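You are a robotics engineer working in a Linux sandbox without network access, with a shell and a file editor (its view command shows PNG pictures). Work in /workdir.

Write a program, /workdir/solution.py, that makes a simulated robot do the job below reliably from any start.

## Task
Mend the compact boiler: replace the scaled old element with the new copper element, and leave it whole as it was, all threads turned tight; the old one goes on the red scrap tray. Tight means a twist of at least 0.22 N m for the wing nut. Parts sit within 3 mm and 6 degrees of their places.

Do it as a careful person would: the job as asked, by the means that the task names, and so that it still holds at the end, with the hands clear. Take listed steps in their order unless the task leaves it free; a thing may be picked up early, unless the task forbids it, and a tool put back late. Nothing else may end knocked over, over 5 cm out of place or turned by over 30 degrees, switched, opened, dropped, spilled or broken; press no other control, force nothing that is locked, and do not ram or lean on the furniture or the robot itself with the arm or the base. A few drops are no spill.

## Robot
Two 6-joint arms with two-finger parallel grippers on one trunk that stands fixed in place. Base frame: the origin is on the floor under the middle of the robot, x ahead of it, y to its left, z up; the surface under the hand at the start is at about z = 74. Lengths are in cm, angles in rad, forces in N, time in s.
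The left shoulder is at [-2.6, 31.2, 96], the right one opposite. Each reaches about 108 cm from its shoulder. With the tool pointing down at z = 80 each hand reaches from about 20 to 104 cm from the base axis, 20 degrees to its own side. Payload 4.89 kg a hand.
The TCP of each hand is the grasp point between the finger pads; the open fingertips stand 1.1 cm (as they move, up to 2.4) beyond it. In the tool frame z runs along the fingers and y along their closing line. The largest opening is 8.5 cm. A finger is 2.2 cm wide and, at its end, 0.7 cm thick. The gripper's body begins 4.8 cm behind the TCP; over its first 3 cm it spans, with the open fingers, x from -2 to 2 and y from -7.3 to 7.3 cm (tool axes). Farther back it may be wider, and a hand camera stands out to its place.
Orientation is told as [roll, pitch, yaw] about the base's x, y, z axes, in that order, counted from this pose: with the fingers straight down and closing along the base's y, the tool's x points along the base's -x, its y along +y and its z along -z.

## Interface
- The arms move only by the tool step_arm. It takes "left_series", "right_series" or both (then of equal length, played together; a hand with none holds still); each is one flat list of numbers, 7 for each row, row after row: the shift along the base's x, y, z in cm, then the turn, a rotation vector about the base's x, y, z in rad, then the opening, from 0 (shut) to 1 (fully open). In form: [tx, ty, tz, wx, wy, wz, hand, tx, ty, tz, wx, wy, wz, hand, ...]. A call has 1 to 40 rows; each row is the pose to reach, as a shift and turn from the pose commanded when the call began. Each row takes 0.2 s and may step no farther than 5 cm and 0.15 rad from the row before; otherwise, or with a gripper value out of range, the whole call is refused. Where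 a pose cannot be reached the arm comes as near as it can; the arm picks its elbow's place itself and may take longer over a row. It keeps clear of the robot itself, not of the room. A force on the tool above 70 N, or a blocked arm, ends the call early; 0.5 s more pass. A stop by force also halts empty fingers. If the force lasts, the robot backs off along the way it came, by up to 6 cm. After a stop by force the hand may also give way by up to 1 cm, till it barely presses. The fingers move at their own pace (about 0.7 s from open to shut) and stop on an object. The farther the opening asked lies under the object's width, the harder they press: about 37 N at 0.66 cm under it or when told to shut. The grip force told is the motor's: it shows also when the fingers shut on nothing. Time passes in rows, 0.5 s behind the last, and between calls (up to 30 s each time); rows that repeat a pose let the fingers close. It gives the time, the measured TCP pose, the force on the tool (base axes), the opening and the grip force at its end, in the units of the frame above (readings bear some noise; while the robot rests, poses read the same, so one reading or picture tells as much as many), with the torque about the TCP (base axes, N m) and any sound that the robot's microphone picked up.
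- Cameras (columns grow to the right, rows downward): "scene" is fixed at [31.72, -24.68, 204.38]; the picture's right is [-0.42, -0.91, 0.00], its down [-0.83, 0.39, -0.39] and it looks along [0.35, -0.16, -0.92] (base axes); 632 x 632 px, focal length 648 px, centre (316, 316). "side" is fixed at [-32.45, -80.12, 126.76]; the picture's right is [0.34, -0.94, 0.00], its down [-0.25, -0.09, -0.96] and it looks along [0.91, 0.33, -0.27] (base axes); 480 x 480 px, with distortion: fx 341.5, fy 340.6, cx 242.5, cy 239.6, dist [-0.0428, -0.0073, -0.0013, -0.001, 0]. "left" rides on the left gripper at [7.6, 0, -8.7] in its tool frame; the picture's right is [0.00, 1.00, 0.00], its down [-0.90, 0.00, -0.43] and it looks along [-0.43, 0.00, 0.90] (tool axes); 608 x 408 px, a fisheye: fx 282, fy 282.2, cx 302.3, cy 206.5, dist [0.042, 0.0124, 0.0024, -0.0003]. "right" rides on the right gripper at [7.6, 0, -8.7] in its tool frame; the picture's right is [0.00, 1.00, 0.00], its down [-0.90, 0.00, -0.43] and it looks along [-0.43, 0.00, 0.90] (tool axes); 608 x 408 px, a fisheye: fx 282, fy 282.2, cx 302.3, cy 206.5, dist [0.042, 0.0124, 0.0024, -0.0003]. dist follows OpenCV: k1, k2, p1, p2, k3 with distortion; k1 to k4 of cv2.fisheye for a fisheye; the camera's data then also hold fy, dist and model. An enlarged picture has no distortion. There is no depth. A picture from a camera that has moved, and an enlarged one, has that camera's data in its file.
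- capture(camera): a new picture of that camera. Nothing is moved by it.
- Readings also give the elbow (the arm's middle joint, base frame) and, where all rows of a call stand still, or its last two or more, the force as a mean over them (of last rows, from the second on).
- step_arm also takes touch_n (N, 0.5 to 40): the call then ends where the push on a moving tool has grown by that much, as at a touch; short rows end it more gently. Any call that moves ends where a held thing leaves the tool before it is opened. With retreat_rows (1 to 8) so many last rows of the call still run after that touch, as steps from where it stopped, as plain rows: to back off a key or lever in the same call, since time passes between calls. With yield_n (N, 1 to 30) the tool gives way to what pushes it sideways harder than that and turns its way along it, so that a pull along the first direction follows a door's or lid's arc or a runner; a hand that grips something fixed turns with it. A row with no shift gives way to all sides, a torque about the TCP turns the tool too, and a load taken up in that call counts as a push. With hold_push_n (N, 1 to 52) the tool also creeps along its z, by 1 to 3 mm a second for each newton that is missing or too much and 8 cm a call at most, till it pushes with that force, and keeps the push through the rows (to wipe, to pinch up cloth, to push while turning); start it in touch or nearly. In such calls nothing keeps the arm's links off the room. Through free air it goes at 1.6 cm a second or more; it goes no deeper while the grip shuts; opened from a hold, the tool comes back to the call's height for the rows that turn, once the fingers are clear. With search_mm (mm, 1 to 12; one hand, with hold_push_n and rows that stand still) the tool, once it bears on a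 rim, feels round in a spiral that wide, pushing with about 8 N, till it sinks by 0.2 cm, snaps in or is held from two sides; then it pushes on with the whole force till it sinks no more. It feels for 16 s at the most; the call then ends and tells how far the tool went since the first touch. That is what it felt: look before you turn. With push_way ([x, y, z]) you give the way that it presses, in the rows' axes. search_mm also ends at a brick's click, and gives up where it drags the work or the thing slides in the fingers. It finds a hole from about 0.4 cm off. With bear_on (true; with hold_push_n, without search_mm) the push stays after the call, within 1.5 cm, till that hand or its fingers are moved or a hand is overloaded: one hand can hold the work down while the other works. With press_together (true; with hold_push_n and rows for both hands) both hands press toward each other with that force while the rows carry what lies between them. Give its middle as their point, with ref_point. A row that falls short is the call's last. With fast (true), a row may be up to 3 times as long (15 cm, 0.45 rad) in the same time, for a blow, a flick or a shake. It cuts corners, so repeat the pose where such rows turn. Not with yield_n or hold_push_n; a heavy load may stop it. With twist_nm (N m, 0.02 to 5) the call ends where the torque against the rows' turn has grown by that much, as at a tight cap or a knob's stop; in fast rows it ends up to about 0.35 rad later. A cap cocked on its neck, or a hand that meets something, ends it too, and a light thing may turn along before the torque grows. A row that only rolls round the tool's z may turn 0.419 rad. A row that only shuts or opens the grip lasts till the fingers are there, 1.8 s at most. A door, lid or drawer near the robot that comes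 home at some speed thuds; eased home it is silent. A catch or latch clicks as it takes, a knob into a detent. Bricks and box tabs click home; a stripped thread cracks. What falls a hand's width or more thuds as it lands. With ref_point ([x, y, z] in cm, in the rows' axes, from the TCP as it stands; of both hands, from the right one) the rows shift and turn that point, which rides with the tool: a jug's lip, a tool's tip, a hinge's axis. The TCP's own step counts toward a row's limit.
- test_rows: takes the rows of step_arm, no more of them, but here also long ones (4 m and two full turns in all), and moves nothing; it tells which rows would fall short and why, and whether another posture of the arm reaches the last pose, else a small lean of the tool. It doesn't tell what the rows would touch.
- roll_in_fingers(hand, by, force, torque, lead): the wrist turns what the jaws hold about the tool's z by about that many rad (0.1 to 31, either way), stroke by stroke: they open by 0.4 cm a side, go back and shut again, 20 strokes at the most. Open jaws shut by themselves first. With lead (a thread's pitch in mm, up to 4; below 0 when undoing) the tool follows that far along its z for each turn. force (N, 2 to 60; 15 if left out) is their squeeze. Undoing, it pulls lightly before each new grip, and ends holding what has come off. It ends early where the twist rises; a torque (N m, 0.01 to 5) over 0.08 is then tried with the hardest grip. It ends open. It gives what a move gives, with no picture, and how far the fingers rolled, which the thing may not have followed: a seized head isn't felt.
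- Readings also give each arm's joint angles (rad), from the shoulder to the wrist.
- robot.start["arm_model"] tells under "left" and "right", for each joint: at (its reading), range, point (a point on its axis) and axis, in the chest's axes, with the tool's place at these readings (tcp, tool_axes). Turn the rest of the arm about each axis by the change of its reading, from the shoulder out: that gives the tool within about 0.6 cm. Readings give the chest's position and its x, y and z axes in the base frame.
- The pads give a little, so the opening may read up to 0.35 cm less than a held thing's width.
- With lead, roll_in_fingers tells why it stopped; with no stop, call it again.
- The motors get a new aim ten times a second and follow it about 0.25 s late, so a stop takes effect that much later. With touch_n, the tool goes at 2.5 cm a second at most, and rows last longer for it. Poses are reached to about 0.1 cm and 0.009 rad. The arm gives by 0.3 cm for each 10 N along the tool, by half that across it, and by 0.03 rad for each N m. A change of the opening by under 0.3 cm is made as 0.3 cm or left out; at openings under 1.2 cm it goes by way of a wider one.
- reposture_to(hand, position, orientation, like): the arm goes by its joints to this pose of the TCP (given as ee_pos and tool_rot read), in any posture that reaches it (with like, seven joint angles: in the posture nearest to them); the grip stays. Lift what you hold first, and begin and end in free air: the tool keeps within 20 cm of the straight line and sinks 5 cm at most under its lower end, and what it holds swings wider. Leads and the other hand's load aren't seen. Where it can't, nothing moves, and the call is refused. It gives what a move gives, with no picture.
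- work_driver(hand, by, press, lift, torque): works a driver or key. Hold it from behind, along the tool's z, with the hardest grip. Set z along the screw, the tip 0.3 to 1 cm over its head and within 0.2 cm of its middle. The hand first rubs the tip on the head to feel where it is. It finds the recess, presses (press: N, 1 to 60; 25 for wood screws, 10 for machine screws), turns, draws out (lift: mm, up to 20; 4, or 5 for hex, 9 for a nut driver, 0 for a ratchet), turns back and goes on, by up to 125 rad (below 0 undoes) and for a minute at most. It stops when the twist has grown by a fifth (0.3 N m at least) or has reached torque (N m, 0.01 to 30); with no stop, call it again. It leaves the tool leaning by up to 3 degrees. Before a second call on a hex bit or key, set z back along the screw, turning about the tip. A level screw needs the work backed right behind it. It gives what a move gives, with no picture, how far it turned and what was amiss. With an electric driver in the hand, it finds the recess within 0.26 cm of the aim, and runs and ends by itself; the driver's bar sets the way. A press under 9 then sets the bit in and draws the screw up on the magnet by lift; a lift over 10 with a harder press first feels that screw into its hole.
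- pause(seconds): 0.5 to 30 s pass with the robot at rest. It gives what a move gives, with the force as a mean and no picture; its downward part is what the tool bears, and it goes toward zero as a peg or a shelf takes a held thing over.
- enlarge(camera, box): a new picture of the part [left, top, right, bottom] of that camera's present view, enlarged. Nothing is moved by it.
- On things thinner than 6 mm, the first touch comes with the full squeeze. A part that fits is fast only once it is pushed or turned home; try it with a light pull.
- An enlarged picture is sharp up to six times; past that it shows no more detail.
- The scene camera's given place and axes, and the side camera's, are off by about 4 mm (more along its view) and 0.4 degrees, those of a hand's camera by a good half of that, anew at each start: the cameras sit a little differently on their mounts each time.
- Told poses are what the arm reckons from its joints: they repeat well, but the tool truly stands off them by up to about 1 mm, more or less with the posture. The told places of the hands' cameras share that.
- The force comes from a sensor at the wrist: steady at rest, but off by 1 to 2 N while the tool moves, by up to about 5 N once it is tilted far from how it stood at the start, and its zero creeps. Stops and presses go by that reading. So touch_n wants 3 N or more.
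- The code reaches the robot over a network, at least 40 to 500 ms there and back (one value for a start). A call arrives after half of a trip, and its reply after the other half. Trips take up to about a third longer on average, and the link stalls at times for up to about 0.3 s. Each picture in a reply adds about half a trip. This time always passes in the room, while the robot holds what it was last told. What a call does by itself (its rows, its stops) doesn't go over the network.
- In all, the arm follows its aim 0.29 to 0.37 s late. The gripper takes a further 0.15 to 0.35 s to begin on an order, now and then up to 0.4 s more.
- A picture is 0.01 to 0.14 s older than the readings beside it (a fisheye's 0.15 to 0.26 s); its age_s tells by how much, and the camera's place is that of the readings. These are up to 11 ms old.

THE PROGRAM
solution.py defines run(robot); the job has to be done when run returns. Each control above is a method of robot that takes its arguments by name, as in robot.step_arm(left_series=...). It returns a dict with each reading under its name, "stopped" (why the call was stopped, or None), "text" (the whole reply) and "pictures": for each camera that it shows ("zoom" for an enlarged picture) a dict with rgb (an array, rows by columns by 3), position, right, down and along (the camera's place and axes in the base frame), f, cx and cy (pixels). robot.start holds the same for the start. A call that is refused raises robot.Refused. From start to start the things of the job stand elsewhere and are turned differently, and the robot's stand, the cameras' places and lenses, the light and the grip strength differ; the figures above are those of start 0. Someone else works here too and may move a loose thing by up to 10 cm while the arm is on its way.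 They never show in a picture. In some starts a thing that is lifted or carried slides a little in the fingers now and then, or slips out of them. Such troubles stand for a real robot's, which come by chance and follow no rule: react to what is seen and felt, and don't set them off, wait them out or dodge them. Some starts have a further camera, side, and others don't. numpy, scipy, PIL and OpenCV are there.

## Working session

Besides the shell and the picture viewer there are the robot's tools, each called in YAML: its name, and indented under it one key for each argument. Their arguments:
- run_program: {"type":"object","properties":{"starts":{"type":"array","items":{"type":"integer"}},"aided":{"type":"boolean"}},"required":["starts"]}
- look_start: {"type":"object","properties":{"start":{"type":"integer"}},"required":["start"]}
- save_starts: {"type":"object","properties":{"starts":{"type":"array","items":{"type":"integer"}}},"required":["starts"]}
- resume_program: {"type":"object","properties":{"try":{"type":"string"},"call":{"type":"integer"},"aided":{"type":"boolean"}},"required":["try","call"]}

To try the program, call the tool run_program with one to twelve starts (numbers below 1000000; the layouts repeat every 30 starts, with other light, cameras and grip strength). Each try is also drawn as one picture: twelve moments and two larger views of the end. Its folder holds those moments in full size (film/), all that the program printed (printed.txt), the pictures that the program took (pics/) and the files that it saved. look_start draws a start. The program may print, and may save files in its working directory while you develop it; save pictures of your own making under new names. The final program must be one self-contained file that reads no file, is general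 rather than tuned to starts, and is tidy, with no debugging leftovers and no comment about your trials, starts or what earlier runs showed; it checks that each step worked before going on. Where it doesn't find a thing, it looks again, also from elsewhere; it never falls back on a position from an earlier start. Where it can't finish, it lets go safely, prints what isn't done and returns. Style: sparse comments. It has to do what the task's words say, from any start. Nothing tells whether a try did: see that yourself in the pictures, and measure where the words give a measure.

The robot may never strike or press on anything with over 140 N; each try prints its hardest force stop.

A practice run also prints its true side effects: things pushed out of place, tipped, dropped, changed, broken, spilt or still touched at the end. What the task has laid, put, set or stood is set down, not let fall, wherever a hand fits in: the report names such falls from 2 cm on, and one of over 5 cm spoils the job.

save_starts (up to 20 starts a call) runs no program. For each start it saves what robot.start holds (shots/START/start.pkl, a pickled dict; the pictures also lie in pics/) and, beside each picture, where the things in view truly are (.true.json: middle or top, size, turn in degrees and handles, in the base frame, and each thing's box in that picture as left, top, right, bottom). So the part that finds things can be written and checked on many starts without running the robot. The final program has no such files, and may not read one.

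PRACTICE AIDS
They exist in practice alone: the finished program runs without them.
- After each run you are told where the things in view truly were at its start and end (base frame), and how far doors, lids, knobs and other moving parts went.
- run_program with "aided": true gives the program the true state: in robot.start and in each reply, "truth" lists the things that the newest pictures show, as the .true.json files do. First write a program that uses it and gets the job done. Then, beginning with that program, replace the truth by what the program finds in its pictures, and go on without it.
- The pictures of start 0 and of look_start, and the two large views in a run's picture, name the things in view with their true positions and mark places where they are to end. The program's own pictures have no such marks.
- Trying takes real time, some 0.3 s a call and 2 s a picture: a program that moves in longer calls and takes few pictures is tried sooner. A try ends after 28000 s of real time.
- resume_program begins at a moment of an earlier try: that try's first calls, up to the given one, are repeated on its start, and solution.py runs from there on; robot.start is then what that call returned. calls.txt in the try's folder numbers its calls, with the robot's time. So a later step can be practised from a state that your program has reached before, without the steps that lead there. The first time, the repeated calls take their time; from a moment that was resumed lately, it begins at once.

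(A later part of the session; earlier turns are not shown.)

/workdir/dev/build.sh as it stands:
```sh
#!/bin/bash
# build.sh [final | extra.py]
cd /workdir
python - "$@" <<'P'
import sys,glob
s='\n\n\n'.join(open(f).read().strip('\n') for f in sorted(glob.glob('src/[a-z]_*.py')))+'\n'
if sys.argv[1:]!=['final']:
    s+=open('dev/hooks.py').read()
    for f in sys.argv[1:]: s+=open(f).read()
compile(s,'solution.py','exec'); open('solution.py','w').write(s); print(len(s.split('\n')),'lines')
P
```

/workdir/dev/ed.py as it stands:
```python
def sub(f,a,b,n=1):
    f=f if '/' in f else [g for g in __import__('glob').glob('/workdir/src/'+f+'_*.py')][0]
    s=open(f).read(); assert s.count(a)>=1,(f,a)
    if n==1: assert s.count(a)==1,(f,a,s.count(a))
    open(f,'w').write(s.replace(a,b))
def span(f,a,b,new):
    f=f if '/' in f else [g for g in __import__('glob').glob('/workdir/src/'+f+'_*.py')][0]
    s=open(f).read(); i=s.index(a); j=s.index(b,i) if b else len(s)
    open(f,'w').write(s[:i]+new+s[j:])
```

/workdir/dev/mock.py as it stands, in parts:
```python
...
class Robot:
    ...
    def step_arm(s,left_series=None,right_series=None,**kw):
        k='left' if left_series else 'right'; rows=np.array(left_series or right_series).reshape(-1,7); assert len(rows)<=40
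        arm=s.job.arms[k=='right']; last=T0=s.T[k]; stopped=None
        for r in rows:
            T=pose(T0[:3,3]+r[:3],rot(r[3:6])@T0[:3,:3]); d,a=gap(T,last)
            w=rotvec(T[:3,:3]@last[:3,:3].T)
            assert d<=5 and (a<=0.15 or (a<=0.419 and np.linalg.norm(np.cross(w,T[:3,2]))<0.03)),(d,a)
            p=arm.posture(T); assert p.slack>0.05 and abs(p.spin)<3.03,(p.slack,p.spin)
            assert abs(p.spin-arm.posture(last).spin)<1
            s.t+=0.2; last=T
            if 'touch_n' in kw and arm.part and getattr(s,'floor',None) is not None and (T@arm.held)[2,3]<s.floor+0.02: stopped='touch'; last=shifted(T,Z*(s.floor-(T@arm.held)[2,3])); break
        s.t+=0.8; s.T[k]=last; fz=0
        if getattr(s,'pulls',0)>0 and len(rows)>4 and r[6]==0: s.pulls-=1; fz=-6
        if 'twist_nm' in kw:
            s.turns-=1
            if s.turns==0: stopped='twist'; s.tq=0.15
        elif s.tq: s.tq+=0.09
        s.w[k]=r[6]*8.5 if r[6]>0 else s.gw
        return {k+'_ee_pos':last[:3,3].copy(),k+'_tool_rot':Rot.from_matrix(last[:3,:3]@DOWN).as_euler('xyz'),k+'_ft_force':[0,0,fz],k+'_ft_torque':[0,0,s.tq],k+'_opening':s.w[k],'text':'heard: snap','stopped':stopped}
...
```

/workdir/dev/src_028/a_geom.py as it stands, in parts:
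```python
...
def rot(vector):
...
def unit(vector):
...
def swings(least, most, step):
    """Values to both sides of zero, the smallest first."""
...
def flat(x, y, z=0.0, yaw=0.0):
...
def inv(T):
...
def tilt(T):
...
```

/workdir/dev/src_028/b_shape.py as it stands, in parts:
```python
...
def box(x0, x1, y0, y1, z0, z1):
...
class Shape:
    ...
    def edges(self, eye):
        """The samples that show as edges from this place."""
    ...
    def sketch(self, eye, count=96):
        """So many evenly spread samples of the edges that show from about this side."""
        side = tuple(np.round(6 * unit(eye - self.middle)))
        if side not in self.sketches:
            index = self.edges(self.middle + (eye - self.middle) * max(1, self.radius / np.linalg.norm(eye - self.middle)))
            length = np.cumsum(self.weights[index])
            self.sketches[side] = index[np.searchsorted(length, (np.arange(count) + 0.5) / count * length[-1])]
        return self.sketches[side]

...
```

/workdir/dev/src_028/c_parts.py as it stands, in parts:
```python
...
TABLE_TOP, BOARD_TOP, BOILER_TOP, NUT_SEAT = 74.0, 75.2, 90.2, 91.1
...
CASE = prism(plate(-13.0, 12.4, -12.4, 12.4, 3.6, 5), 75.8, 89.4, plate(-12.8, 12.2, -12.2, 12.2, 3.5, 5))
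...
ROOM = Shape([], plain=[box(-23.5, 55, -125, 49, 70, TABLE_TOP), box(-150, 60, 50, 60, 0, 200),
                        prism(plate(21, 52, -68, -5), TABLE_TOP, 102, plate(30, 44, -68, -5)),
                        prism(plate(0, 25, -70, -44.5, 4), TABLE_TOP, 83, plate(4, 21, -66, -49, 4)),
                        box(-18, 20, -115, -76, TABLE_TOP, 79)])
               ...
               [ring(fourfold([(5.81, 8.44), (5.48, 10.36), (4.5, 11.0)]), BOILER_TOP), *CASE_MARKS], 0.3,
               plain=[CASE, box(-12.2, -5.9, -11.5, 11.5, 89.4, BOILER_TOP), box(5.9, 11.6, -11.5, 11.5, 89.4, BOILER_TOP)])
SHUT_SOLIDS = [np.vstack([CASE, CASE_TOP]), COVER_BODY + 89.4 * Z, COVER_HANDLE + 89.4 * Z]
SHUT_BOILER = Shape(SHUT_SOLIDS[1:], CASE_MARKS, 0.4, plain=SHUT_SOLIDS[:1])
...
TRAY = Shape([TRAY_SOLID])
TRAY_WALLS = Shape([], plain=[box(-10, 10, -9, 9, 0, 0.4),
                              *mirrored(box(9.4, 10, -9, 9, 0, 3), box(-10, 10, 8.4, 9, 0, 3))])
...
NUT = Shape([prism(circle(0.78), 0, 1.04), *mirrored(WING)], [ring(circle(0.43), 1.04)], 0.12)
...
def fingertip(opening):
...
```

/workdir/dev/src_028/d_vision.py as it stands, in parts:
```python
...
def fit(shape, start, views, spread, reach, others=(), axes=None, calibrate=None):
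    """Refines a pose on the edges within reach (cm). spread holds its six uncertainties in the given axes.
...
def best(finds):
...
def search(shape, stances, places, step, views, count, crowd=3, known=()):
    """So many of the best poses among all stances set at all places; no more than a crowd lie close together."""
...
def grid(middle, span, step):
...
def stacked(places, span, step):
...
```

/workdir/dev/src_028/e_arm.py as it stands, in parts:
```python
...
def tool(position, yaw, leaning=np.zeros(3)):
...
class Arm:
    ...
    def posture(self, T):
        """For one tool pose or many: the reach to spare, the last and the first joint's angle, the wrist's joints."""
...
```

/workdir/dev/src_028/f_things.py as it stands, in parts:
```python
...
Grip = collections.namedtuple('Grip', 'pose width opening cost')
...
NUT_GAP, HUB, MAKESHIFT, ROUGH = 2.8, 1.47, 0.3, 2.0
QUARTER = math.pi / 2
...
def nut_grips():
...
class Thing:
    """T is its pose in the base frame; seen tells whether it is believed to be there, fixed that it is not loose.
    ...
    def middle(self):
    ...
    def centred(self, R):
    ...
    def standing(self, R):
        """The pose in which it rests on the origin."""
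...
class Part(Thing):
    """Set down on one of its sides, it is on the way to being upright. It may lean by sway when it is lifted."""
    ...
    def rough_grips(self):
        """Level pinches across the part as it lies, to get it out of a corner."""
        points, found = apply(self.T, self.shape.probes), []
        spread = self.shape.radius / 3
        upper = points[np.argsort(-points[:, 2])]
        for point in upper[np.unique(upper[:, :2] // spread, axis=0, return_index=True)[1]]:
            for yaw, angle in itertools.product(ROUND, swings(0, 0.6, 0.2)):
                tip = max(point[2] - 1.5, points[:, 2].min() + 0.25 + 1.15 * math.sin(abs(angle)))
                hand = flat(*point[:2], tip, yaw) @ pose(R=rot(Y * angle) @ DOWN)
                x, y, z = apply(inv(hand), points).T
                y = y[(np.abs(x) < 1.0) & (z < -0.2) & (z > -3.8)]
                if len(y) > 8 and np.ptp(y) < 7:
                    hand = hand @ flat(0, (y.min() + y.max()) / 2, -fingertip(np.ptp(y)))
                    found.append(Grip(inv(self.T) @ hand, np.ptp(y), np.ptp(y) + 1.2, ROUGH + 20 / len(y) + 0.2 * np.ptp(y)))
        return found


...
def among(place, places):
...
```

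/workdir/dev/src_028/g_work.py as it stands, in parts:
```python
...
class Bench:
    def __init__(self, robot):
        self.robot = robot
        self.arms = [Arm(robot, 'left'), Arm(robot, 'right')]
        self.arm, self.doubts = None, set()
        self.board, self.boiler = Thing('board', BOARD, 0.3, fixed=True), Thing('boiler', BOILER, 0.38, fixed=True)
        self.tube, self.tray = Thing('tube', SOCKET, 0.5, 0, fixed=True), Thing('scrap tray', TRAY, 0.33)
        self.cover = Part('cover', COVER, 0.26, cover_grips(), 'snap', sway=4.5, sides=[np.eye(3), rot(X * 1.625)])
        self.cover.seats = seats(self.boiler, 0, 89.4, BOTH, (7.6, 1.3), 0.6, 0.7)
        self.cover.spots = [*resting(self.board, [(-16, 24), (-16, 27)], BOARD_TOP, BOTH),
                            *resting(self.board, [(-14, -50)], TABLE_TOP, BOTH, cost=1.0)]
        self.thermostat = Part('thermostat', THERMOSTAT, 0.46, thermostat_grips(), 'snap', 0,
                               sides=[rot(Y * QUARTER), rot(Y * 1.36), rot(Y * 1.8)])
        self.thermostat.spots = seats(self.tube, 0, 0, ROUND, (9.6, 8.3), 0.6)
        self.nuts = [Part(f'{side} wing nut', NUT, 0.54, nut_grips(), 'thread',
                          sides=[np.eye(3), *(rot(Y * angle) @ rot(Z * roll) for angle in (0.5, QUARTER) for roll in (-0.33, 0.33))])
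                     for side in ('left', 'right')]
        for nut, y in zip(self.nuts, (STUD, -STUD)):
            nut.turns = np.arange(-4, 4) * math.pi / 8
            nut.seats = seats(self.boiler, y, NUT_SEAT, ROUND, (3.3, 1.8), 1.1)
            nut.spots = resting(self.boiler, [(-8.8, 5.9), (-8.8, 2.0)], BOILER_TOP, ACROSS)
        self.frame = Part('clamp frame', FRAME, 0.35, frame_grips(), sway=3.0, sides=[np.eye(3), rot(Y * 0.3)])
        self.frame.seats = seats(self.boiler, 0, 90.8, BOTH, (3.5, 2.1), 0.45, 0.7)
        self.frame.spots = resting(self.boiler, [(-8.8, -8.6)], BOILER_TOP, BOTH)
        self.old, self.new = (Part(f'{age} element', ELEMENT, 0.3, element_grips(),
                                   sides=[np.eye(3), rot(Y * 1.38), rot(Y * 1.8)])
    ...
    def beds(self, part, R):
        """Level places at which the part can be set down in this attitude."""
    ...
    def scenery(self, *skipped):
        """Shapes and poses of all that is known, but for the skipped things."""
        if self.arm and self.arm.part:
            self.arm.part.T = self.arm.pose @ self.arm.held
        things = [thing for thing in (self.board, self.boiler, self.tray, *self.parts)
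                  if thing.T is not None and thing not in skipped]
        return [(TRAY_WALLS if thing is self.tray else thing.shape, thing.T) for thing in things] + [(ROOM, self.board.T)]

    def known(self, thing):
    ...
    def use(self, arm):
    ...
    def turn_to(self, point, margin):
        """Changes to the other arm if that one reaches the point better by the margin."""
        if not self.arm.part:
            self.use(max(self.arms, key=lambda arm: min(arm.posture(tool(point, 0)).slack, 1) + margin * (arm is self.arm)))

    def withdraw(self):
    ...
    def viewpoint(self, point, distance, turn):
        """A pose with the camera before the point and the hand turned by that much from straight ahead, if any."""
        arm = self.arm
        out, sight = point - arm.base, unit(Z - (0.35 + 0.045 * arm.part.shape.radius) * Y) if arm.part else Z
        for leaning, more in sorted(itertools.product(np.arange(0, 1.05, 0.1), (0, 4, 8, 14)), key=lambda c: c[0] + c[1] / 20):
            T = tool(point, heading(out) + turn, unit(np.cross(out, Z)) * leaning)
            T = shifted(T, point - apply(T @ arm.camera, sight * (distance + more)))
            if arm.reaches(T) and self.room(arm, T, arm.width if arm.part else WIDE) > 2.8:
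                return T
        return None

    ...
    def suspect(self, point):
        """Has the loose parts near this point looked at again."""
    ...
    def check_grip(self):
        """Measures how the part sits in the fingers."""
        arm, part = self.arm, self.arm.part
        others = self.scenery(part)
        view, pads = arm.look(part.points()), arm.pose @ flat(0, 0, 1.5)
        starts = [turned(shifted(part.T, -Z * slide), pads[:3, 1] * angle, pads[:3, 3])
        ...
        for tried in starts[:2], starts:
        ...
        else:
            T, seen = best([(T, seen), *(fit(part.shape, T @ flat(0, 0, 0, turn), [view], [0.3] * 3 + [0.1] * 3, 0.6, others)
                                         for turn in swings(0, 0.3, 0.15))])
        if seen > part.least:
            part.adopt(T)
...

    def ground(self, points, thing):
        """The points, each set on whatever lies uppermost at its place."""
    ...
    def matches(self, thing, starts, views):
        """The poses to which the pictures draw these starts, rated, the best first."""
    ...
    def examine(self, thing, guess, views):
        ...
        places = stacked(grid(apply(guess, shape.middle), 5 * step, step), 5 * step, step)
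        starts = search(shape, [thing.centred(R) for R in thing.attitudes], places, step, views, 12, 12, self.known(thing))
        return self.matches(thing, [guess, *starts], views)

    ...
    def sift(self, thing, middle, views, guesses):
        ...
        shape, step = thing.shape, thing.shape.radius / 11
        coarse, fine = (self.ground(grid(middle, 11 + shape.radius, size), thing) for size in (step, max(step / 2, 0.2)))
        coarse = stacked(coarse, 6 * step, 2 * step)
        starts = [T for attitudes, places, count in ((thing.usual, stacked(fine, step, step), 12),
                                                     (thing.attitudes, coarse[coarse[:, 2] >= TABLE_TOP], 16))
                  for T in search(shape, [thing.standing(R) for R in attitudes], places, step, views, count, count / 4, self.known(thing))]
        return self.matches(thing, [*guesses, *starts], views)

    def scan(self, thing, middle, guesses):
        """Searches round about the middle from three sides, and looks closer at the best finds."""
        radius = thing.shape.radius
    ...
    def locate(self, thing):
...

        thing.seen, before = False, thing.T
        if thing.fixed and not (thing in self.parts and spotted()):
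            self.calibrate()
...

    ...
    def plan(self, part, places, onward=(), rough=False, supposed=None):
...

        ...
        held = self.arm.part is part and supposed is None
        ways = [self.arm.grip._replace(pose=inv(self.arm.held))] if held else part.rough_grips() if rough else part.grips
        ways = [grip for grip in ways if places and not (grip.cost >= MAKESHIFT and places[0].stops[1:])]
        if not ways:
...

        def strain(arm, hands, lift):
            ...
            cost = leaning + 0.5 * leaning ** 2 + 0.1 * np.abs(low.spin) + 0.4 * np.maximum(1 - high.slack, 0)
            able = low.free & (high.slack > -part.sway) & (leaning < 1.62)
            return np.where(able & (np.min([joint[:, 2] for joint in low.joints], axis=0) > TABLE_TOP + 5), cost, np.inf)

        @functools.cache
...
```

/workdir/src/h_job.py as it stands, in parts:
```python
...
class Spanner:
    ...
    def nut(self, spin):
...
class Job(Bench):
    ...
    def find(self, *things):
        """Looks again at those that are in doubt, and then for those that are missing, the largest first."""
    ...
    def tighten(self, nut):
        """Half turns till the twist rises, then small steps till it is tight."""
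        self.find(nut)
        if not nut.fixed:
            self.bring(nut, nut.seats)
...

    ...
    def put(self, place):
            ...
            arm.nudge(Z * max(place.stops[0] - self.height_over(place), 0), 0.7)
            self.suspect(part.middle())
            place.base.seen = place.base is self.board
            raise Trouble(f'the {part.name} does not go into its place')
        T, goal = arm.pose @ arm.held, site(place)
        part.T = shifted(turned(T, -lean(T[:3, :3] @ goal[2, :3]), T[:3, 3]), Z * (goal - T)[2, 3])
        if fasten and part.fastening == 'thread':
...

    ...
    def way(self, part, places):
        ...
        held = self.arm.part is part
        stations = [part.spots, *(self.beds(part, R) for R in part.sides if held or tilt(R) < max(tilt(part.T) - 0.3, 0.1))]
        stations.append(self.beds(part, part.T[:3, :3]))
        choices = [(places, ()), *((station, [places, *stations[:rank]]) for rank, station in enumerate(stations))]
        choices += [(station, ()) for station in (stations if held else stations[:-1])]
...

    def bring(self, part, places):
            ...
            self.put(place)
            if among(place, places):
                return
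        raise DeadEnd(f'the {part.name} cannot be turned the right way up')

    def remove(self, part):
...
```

```bash
cd /workdir && cp -r src dev/src_029 && PYTHONPATH=dev python - <<'P'
from ed import *
sub('g',"Thing('scrap tray', TRAY, 0.33)","Thing('scrap tray', TRAY, 0.45)")
sub('h',"""            if among(place, places):
                return
""","""            if among(place, places):
                return
            self.doubts.add(self.boiler)
""")
sub('h',"""                        self.suspect(part.middle())


def run""","""                        self.suspect(part.middle())
                        self.doubts.add(self.boiler)


def run""")
sub('h',"""        self.find(nut)
        if not nut.fixed""","""        self.find(self.boiler, nut)
        if not nut.fixed""")
# long lines
sub('b',"""            index = self.edges(self.middle + (eye - self.middle) * max(1, self.radius / np.linalg.norm(eye - self.middle)))
""","""            index = self.edges(self.middle + sight * max(1, self.radius / np.linalg.norm(sight)))
""")
sub('b',"""        side = tuple(np.round(6 * unit(eye - self.middle)))
""","""        sight = eye - self.middle
        side = tuple(np.round(6 * unit(sight)))
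""")
sub('c',"""               plain=[CASE, box(-12.2, -5.9, -11.5, 11.5, 89.4, BOILER_TOP), box(5.9, 11.6, -11.5, 11.5, 89.4, BOILER_TOP)])
""","""               plain=[CASE, *(box(*xs, -11.5, 11.5, 89.4, BOILER_TOP) for xs in ((-12.2, -5.9), (5.9, 11.6)))])
""")
sub('f',"""                if len(y) > 8 and np.ptp(y) < 7:
                    hand = hand @ flat(0, (y.min() + y.max()) / 2, -fingertip(np.ptp(y)))
                    found.append(Grip(inv(self.T) @ hand, np.ptp(y), np.ptp(y) + 1.2, ROUGH + 20 / len(y) + 0.2 * np.ptp(y)))
""","""                if len(y) > 8 and (width := np.ptp(y)) < 7:
                    hand = hand @ flat(0, (y.min() + y.max()) / 2, -fingertip(width))
                    found.append(Grip(inv(self.T) @ hand, width, width + 1.2, ROUGH + 20 / len(y) + 0.2 * width))
""")
sub('g',"""        self.nuts = [Part(f'{side} wing nut', NUT, 0.54, nut_grips(), 'thread',
                          sides=[np.eye(3), *(rot(Y * angle) @ rot(Z * roll) for angle in (0.5, QUARTER) for roll in (-0.33, 0.33))])
                     for side in ('left', 'right')]
""","""        toppled = [rot(Y * angle) @ rot(Z * roll) for angle in (0.5, QUARTER) for roll in (-0.33, 0.33)]
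        self.nuts = [Part(f'{side} wing nut', NUT, 0.54, nut_grips(), 'thread', sides=[np.eye(3), *toppled])
                     for side in ('left', 'right')]
""")
sub('g',"""        return [(TRAY_WALLS if thing is self.tray else thing.shape, thing.T) for thing in things] + [(ROOM, self.board.T)]
""","""        return [*((TRAY_WALLS if thing is self.tray else thing.shape, thing.T) for thing in things),
                (ROOM, self.board.T)]
""")
sub('g',"""        if not self.arm.part:
            self.use(max(self.arms, key=lambda arm: min(arm.posture(tool(point, 0)).slack, 1) + margin * (arm is self.arm)))
""","""        def ease(arm):
            return min(arm.posture(tool(point, 0)).slack, 1) + margin * (arm is self.arm)

        if not self.arm.part:
            self.use(max(self.arms, key=ease))
""")
sub('g',"""        for leaning, more in sorted(itertools.product(np.arange(0, 1.05, 0.1), (0, 4, 8, 14)), key=lambda c: c[0] + c[1] / 20):
""","""        choices = itertools.product(np.arange(0, 1.05, 0.1), (0, 4, 8, 14))
        for leaning, more in sorted(choices, key=lambda choice: choice[0] + choice[1] / 20):
""")
sub('g',"""            T, seen = best([(T, seen), *(fit(part.shape, T @ flat(0, 0, 0, turn), [view], [0.3] * 3 + [0.1] * 3, 0.6, others)
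                                         for turn in swings(0, 0.3, 0.15))])
""","""            twisted = [fit(part.shape, T @ flat(0, 0, 0, turn), [view], [0.3] * 3 + [0.1] * 3, 0.6, others)
                       for turn in swings(0, 0.3, 0.15)]
            T, seen = best([(T, seen), *twisted])
""")
sub('g',"""        coarse, fine = (self.ground(grid(middle, 11 + shape.radius, size), thing) for size in (step, max(step / 2, 0.2)))
        coarse = stacked(coarse, 6 * step, 2 * step)
        starts = [T for attitudes, places, count in ((thing.usual, stacked(fine, step, step), 12),
                                                     (thing.attitudes, coarse[coarse[:, 2] >= TABLE_TOP], 16))
                  for T in search(shape, [thing.standing(R) for R in attitudes], places, step, views, count, count / 4, self.known(thing))]
        return self.matches(thing, [*guesses, *starts], views)
""","""        coarse, fine = (self.ground(grid(middle, 11 + shape.radius, size), thing)
                        for size in (step, max(step / 2, 0.2)))
        coarse, starts = stacked(coarse, 6 * step, 2 * step), list(guesses)
        for attitudes, places, count in ((thing.usual, stacked(fine, step, step), 12),
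                                         (thing.attitudes, coarse[coarse[:, 2] >= TABLE_TOP], 16)):
            stances = [thing.standing(R) for R in attitudes]
            starts += search(shape, stances, places, step, views, count, count / 4, self.known(thing))
        return self.matches(thing, starts, views)
""")
sub('g',"""        if thing.fixed and not""","""        if thing.fixed and not""")
sub('g',"""        ways = [self.arm.grip._replace(pose=inv(self.arm.held))] if held else part.rough_grips() if rough else part.grips
""","""        if held:
            ways = [self.arm.grip._replace(pose=inv(self.arm.held))]
        else:
            ways = part.rough_grips() if rough else part.grips
""")
sub('g',"""            able = low.free & (high.slack > -part.sway) & (leaning < 1.62)
            return np.where(able & (np.min([joint[:, 2] for joint in low.joints], axis=0) > TABLE_TOP + 5), cost, np.inf)
""","""            clear = np.min([joint[:, 2] for joint in low.joints], axis=0) > TABLE_TOP + 5
            return np.where(clear & low.free & (high.slack > -part.sway) & (leaning < 1.62), cost, np.inf)
""")
sub('h',"""        stations = [part.spots, *(self.beds(part, R) for R in part.sides if held or tilt(R) < max(tilt(part.T) - 0.3, 0.1))]
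        stations.append(self.beds(part, part.T[:3, :3]))
""","""        sides = [R for R in part.sides if held or tilt(R) < max(tilt(part.T) - 0.3, 0.1)]
        stations = [part.spots, *(self.beds(part, R) for R in (*sides, part.T[:3, :3]))]
""")
P
awk 'length>120 {print FILENAME":"FNR": "length}' src/*.py; dev/build.sh; sed -i 's/len(rows)>4 and r\[6\]==0/len(rows)>2 and r[6]==0 and not kw and abs(rows[-1]-rows[-3]).max()<1e-9/' dev/mock.py; (OMP_NUM_THREADS=1 python dev/mock.py 0 1 2 3 4 5 6 7 > /tmp/m1.txt 2>&1 & OMP_NUM_THREADS=1 python dev/mock.py 8 9 10 11 12 13 14 > /tmp/m2.txt 2>&1; wait); grep -hE "layout|ok|FAIL|Error|Trace" /tmp/m1.txt /tmp/m2.txt | paste - -; python --version
```

```text
src/g_work.py:254: 123
1875 lines
layout 0 new at [  9.892 -27.377  84.4  ]	   ok sim 530s cpu 4.3s
layout 1 new at [  7.406 -26.824  84.4  ]	   ok sim 538s cpu 4.2s
layout 2 new at [ 11.    -27.5    84.393]	   ok sim 629s cpu 5.0s
layout 3 new at [  9.145 -28.113  84.4  ]	   ok sim 553s cpu 4.7s
layout 4 new at [ -5.333 -27.803  84.4  ]	   ok sim 534s cpu 4.8s
layout 5 new at [ 10.245 -29.761  84.4  ]	   ok sim 537s cpu 4.4s
layout 6 new at [  6.355 -27.634  84.4  ]	   ok sim 533s cpu 4.4s
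layout 7 new at [ 10.407 -27.913  84.4  ]	   ok sim 570s cpu 4.5s
layout 8 new at [  9.127 -28.036  84.4  ]	   ok sim 540s cpu 4.6s
layout 9 new at [ 10.993 -27.227  84.4  ]	   ok sim 531s cpu 4.4s
layout 10 new at [ -5.102 -26.938  84.4  ]	   ok sim 628s cpu 5.4s
layout 11 new at [  6.314 -26.438  84.4  ]	   ok sim 540s cpu 4.6s
layout 12 new at [ 11.391 -29.136  84.4  ]	   ok sim 569s cpu 4.7s
layout 13 new at [ -7.645 -28.715  84.4  ]	   ok sim 547s cpu 9.7s
layout 14 new at [ -6.108 -27.992  84.4  ]	   ok sim 556s cpu 10.6s
Python 3.13.15
```

```bash
cd /workdir && PYTHONPATH=dev python - <<'P'
from ed import *
sub('g',"""        starts = search(shape, [thing.centred(R) for R in thing.attitudes], places, step, views, 12, 12, self.known(thing))
""","""        stances = [thing.centred(R) for R in thing.attitudes]
        starts = search(shape, stances, places, step, views, 12, 12, self.known(thing))
""")
P
dev/build.sh; cat dev/audit.py
```

```text
1876 lines
"""First and last true pose of every part in aided runs, in the boiler's frame."""
import sys,pickle,numpy as np,math,re
np.set_printoptions(precision=2,suppress=True,linewidth=200)
def recs(d):
    f=open(f'{d}/fits.pkl','rb')
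    while True:
        try: yield pickle.load(f)
        except EOFError: return
for d in sys.argv[1:]:
    first,last,B={}, {},None
    for r in recs(d):
        tr=r['truth'] or []
        for t in tr:
            if t['name']=='compact boiler' and 'centre' in t: B=t
        if B is None: continue
        a=math.radians(B['yaw']+90); R=np.array([[math.cos(a),-math.sin(a),0],[math.sin(a),math.cos(a),0],[0,0,1]])
        for t in tr:
            if 'centre' not in t: continue
            p=R.T@(np.array(t['centre'])-B['centre']); n=t['name']
            if n=='wing nut': n+=' L' if p[1]>0 else ' R'
            if n.startswith('wing') and abs(p[0]+1)>2: continue
            v=(p,t.get('yaw',B['yaw'])-B['yaw'],t.get('tilt'),r['call']); first.setdefault(n,v); last[n]=v
    out=[]
    for n in last:
        if n in('compact boiler','scrap tray','scaled old element'): continue
        f=first['scaled old element'] if n=='new copper element' else first[n]; l=last[n]
        out.append(f"{n.split()[-1] if 'nut' not in n else 'nut'+n[-1]} {np.linalg.norm((l[0]-f[0])[:2]):.2f}/{(l[0]-f[0])[2]:+.2f} {((l[1]-f[1]+180)%360-180):.0f}°t{l[2]}")
    tz=[abs(float(x)) for x in re.findall(r'n=1  .*tz=(\S+) w=1\.[3-9]',open(f'{d}/log.txt').read())]
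    print(d.split('/')[-1],' | '.join(out),'tz',sorted(tz)[-3:])
print(list(first))
```

run_program:
  starts: [210,212,214,220,223,224]
  aided: true

```text
start 210: the program ran to its end; ended at 1045 s after 365 calls; force stops 0; side effects: none; picture: runs/030_start210/film.png
truly, at the start (base frame, cm): new copper element middle [73.3, -59.2, 81.2], turned -171.0 degrees; service cover middle [80.9, -31.1, 93.6], turned -125.0 degrees; red scrap tray top [95.9, -9.3, 75.6], turned -125.0 degrees; compact boiler middle [81.7, -31.6, 83.9], turned -125.0 degrees
truly, at the end (base frame, cm): new copper element middle [80.9, -31.2, 87.1], turned -125.0 degrees; service cover middle [80.9, -31.1, 93.6], turned -125.0 degrees; scaled old element middle [92.8, -9.3, 81.6], turned -125.0 degrees; red scrap tray top [96.0, -9.3, 75.6], turned -125.0 degrees
[365 1045.2] The boiler is mended.

start 212: the program ran to its end; ended at 1345 s after 453 calls; force stops 0; side effects: none; picture: runs/030_start212/film.png
truly, at the start (base frame, cm): new copper element middle [88.9, -29.5, 79.2], turned -2.0 degrees; service cover middle [82.7, -0.9, 93.6], turned -103.0 degrees; red scrap tray top [88.9, 24.8, 75.6], turned -103.0 degrees
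truly, at the end (base frame, cm): oval gasket middle [82.8, -0.9, 90.0], turned -104.0 degrees; new copper element middle [82.8, -0.9, 87.1], turned 77.0 degrees; clamp frame middle [82.8, -0.9, 91.5], turned -104.0 degrees; wing nut middle [84.6, 6.7, 92.2], turned -29.0 degrees; wing nut middle [81.0, -8.5, 92.2], turned -45.0 degrees; stem thermostat middle [82.8, -0.9, 90.2], turned -103.0 degrees; service cover middle [82.8, -0.9, 93.6], turned -104.0 degrees; scaled old element middle [89.0, 24.7, 81.6], turned -103.0 degrees
[198 667.9] Trying again: the new element has shifted against its place.
[238 742.1] Trying again: the clamp frame slipped out of the fingers.
[453 1345.4] The boiler is mended.

start 214: the program ran to its end; ended at 1416 s after 321 calls; force stops 0; side effects: sh clamp on the floor; picture: runs/030_start214/film.png
truly, at the start (base frame, cm): new copper element middle [74.5, -16.6, 81.2], turned 101.0 degrees; service cover middle [80.8, 11.0, 93.6], turned -93.0 degrees; red scrap tray top [81.9, 37.4, 75.6], turned -93.0 degrees
truly, at the end (base frame, cm): oval gasket middle [80.9, 10.9, 90.0], turned -93.0 degrees; new copper element middle [80.8, 10.8, 87.1], turned 87.0 degrees; clamp frame middle [43.1, -50.7, 0.7], turned -99.0 degrees; wing nut middle [72.4, 16.9, 91.2], turned -2.0 degrees; wing nut middle [72.2, 13.1, 91.2], turned -2.0 degrees; stem thermostat middle [69.2, -21.6, 80.6], turned -78.0 degrees; service cover middle [65.8, 35.6, 79.4], turned -92.0 degrees; scaled old element middle [82.0, 37.2, 81.6], turned -93.0 degrees; red scrap tray top [82.0, 37.4, 75.6], turned -93.0 degrees; blue t-shirt middle [89.4, -44.2, 78.4], its own corners (two of the hem, then the upper outer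 ends) [[80.0, -44.6, 74.3], [90.5, -42.4, 74.2], [80.8, -56.7, 75.2], [82.8, -37.9, 74.1]], the middle of its top edge [100.2, -47.9, 74.4], 12% lying open; folded blue t-shirt middle [78.8, -79.3, 76.9], turned -91.0 degrees; folded blue t-shirt middle [79.4, -78.9, 74.9], turned -94.0 degrees; compact boiler leaflet middle [120.7, -19.5, 87.3], turned -81.0 degrees
[153 502.9] Trying again: the new element is not where it was.
[223 753.7] Trying again: the clamp frame is not where it was.
[321 1415.5] Trying again: the clamp frame was not found.
dev limit

start 220: the program ran to its end; ended at 1163 s after 381 calls; force stops 0; side effects: none; picture: runs/030_start220/film.png
truly, at the start (base frame, cm): new copper element middle [69.7, -31.1, 81.2], turned 10.0 degrees; service cover middle [81.6, -6.5, 93.6], turned -105.0 degrees; red scrap tray top [88.4, 19.1, 75.6], turned -105.0 degrees
truly, at the end (base frame, cm): new copper element middle [81.6, -6.5, 87.1], turned 75.0 degrees; clamp frame middle [81.7, -6.5, 91.5], turned -105.0 degrees; wing nut middle [83.6, 1.0, 92.2], turned -32.0 degrees; wing nut middle [79.6, -14.0, 92.2], turned -15.0 degrees; stem thermostat middle [81.6, -6.5, 90.2], turned -107.0 degrees; service cover middle [81.6, -6.5, 93.6], turned -105.0 degrees; scaled old element middle [88.3, 19.0, 81.6], turned -104.0 degrees; red scrap tray top [88.4, 19.1, 75.6], turned -105.0 degrees
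[381 1163.1] The boiler is mended.

start 223: the program ran to its end; ended at 1020 s after 386 calls; force stops 0; side effects: none; picture: runs/030_start223/film.png
truly, at the start (base frame, cm): new copper element middle [66.0, -40.3, 81.2], turned -90.0 degrees; service cover middle [87.7, -20.0, 93.6], turned -122.0 degrees; red scrap tray top [101.8, 2.4, 75.6], turned -122.0 degrees
truly, at the end (base frame, cm): new copper element middle [87.7, -20.1, 87.1], turned -122.0 degrees; service cover middle [87.7, -20.1, 93.6], turned -121.0 degrees; scaled old element middle [98.6, 2.2, 81.6], turned -123.0 degrees; red scrap tray top [101.8, 2.4, 75.6], turned -122.0 degrees
[386 1019.8] The boiler is mended.

start 224: the program ran to its end; ended at 1082 s after 378 calls; force stops 0; side effects: none; picture: runs/030_start224/film.png
truly, at the start (base frame, cm): new copper element middle [75.8, -7.1, 81.2], turned -138.0 degrees; service cover middle [84.8, 20.1, 93.6], turned -96.0 degrees; red scrap tray top [87.6, 46.5, 75.6], turned -96.0 degrees
truly, at the end (base frame, cm): new copper element middle [84.8, 20.0, 87.1], turned -96.0 degrees; service cover middle [84.8, 20.1, 93.6], turned -97.0 degrees; scaled old element middle [87.7, 46.3, 81.6], turned -97.0 degrees
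[378 1082.0] The boiler is mended.
```

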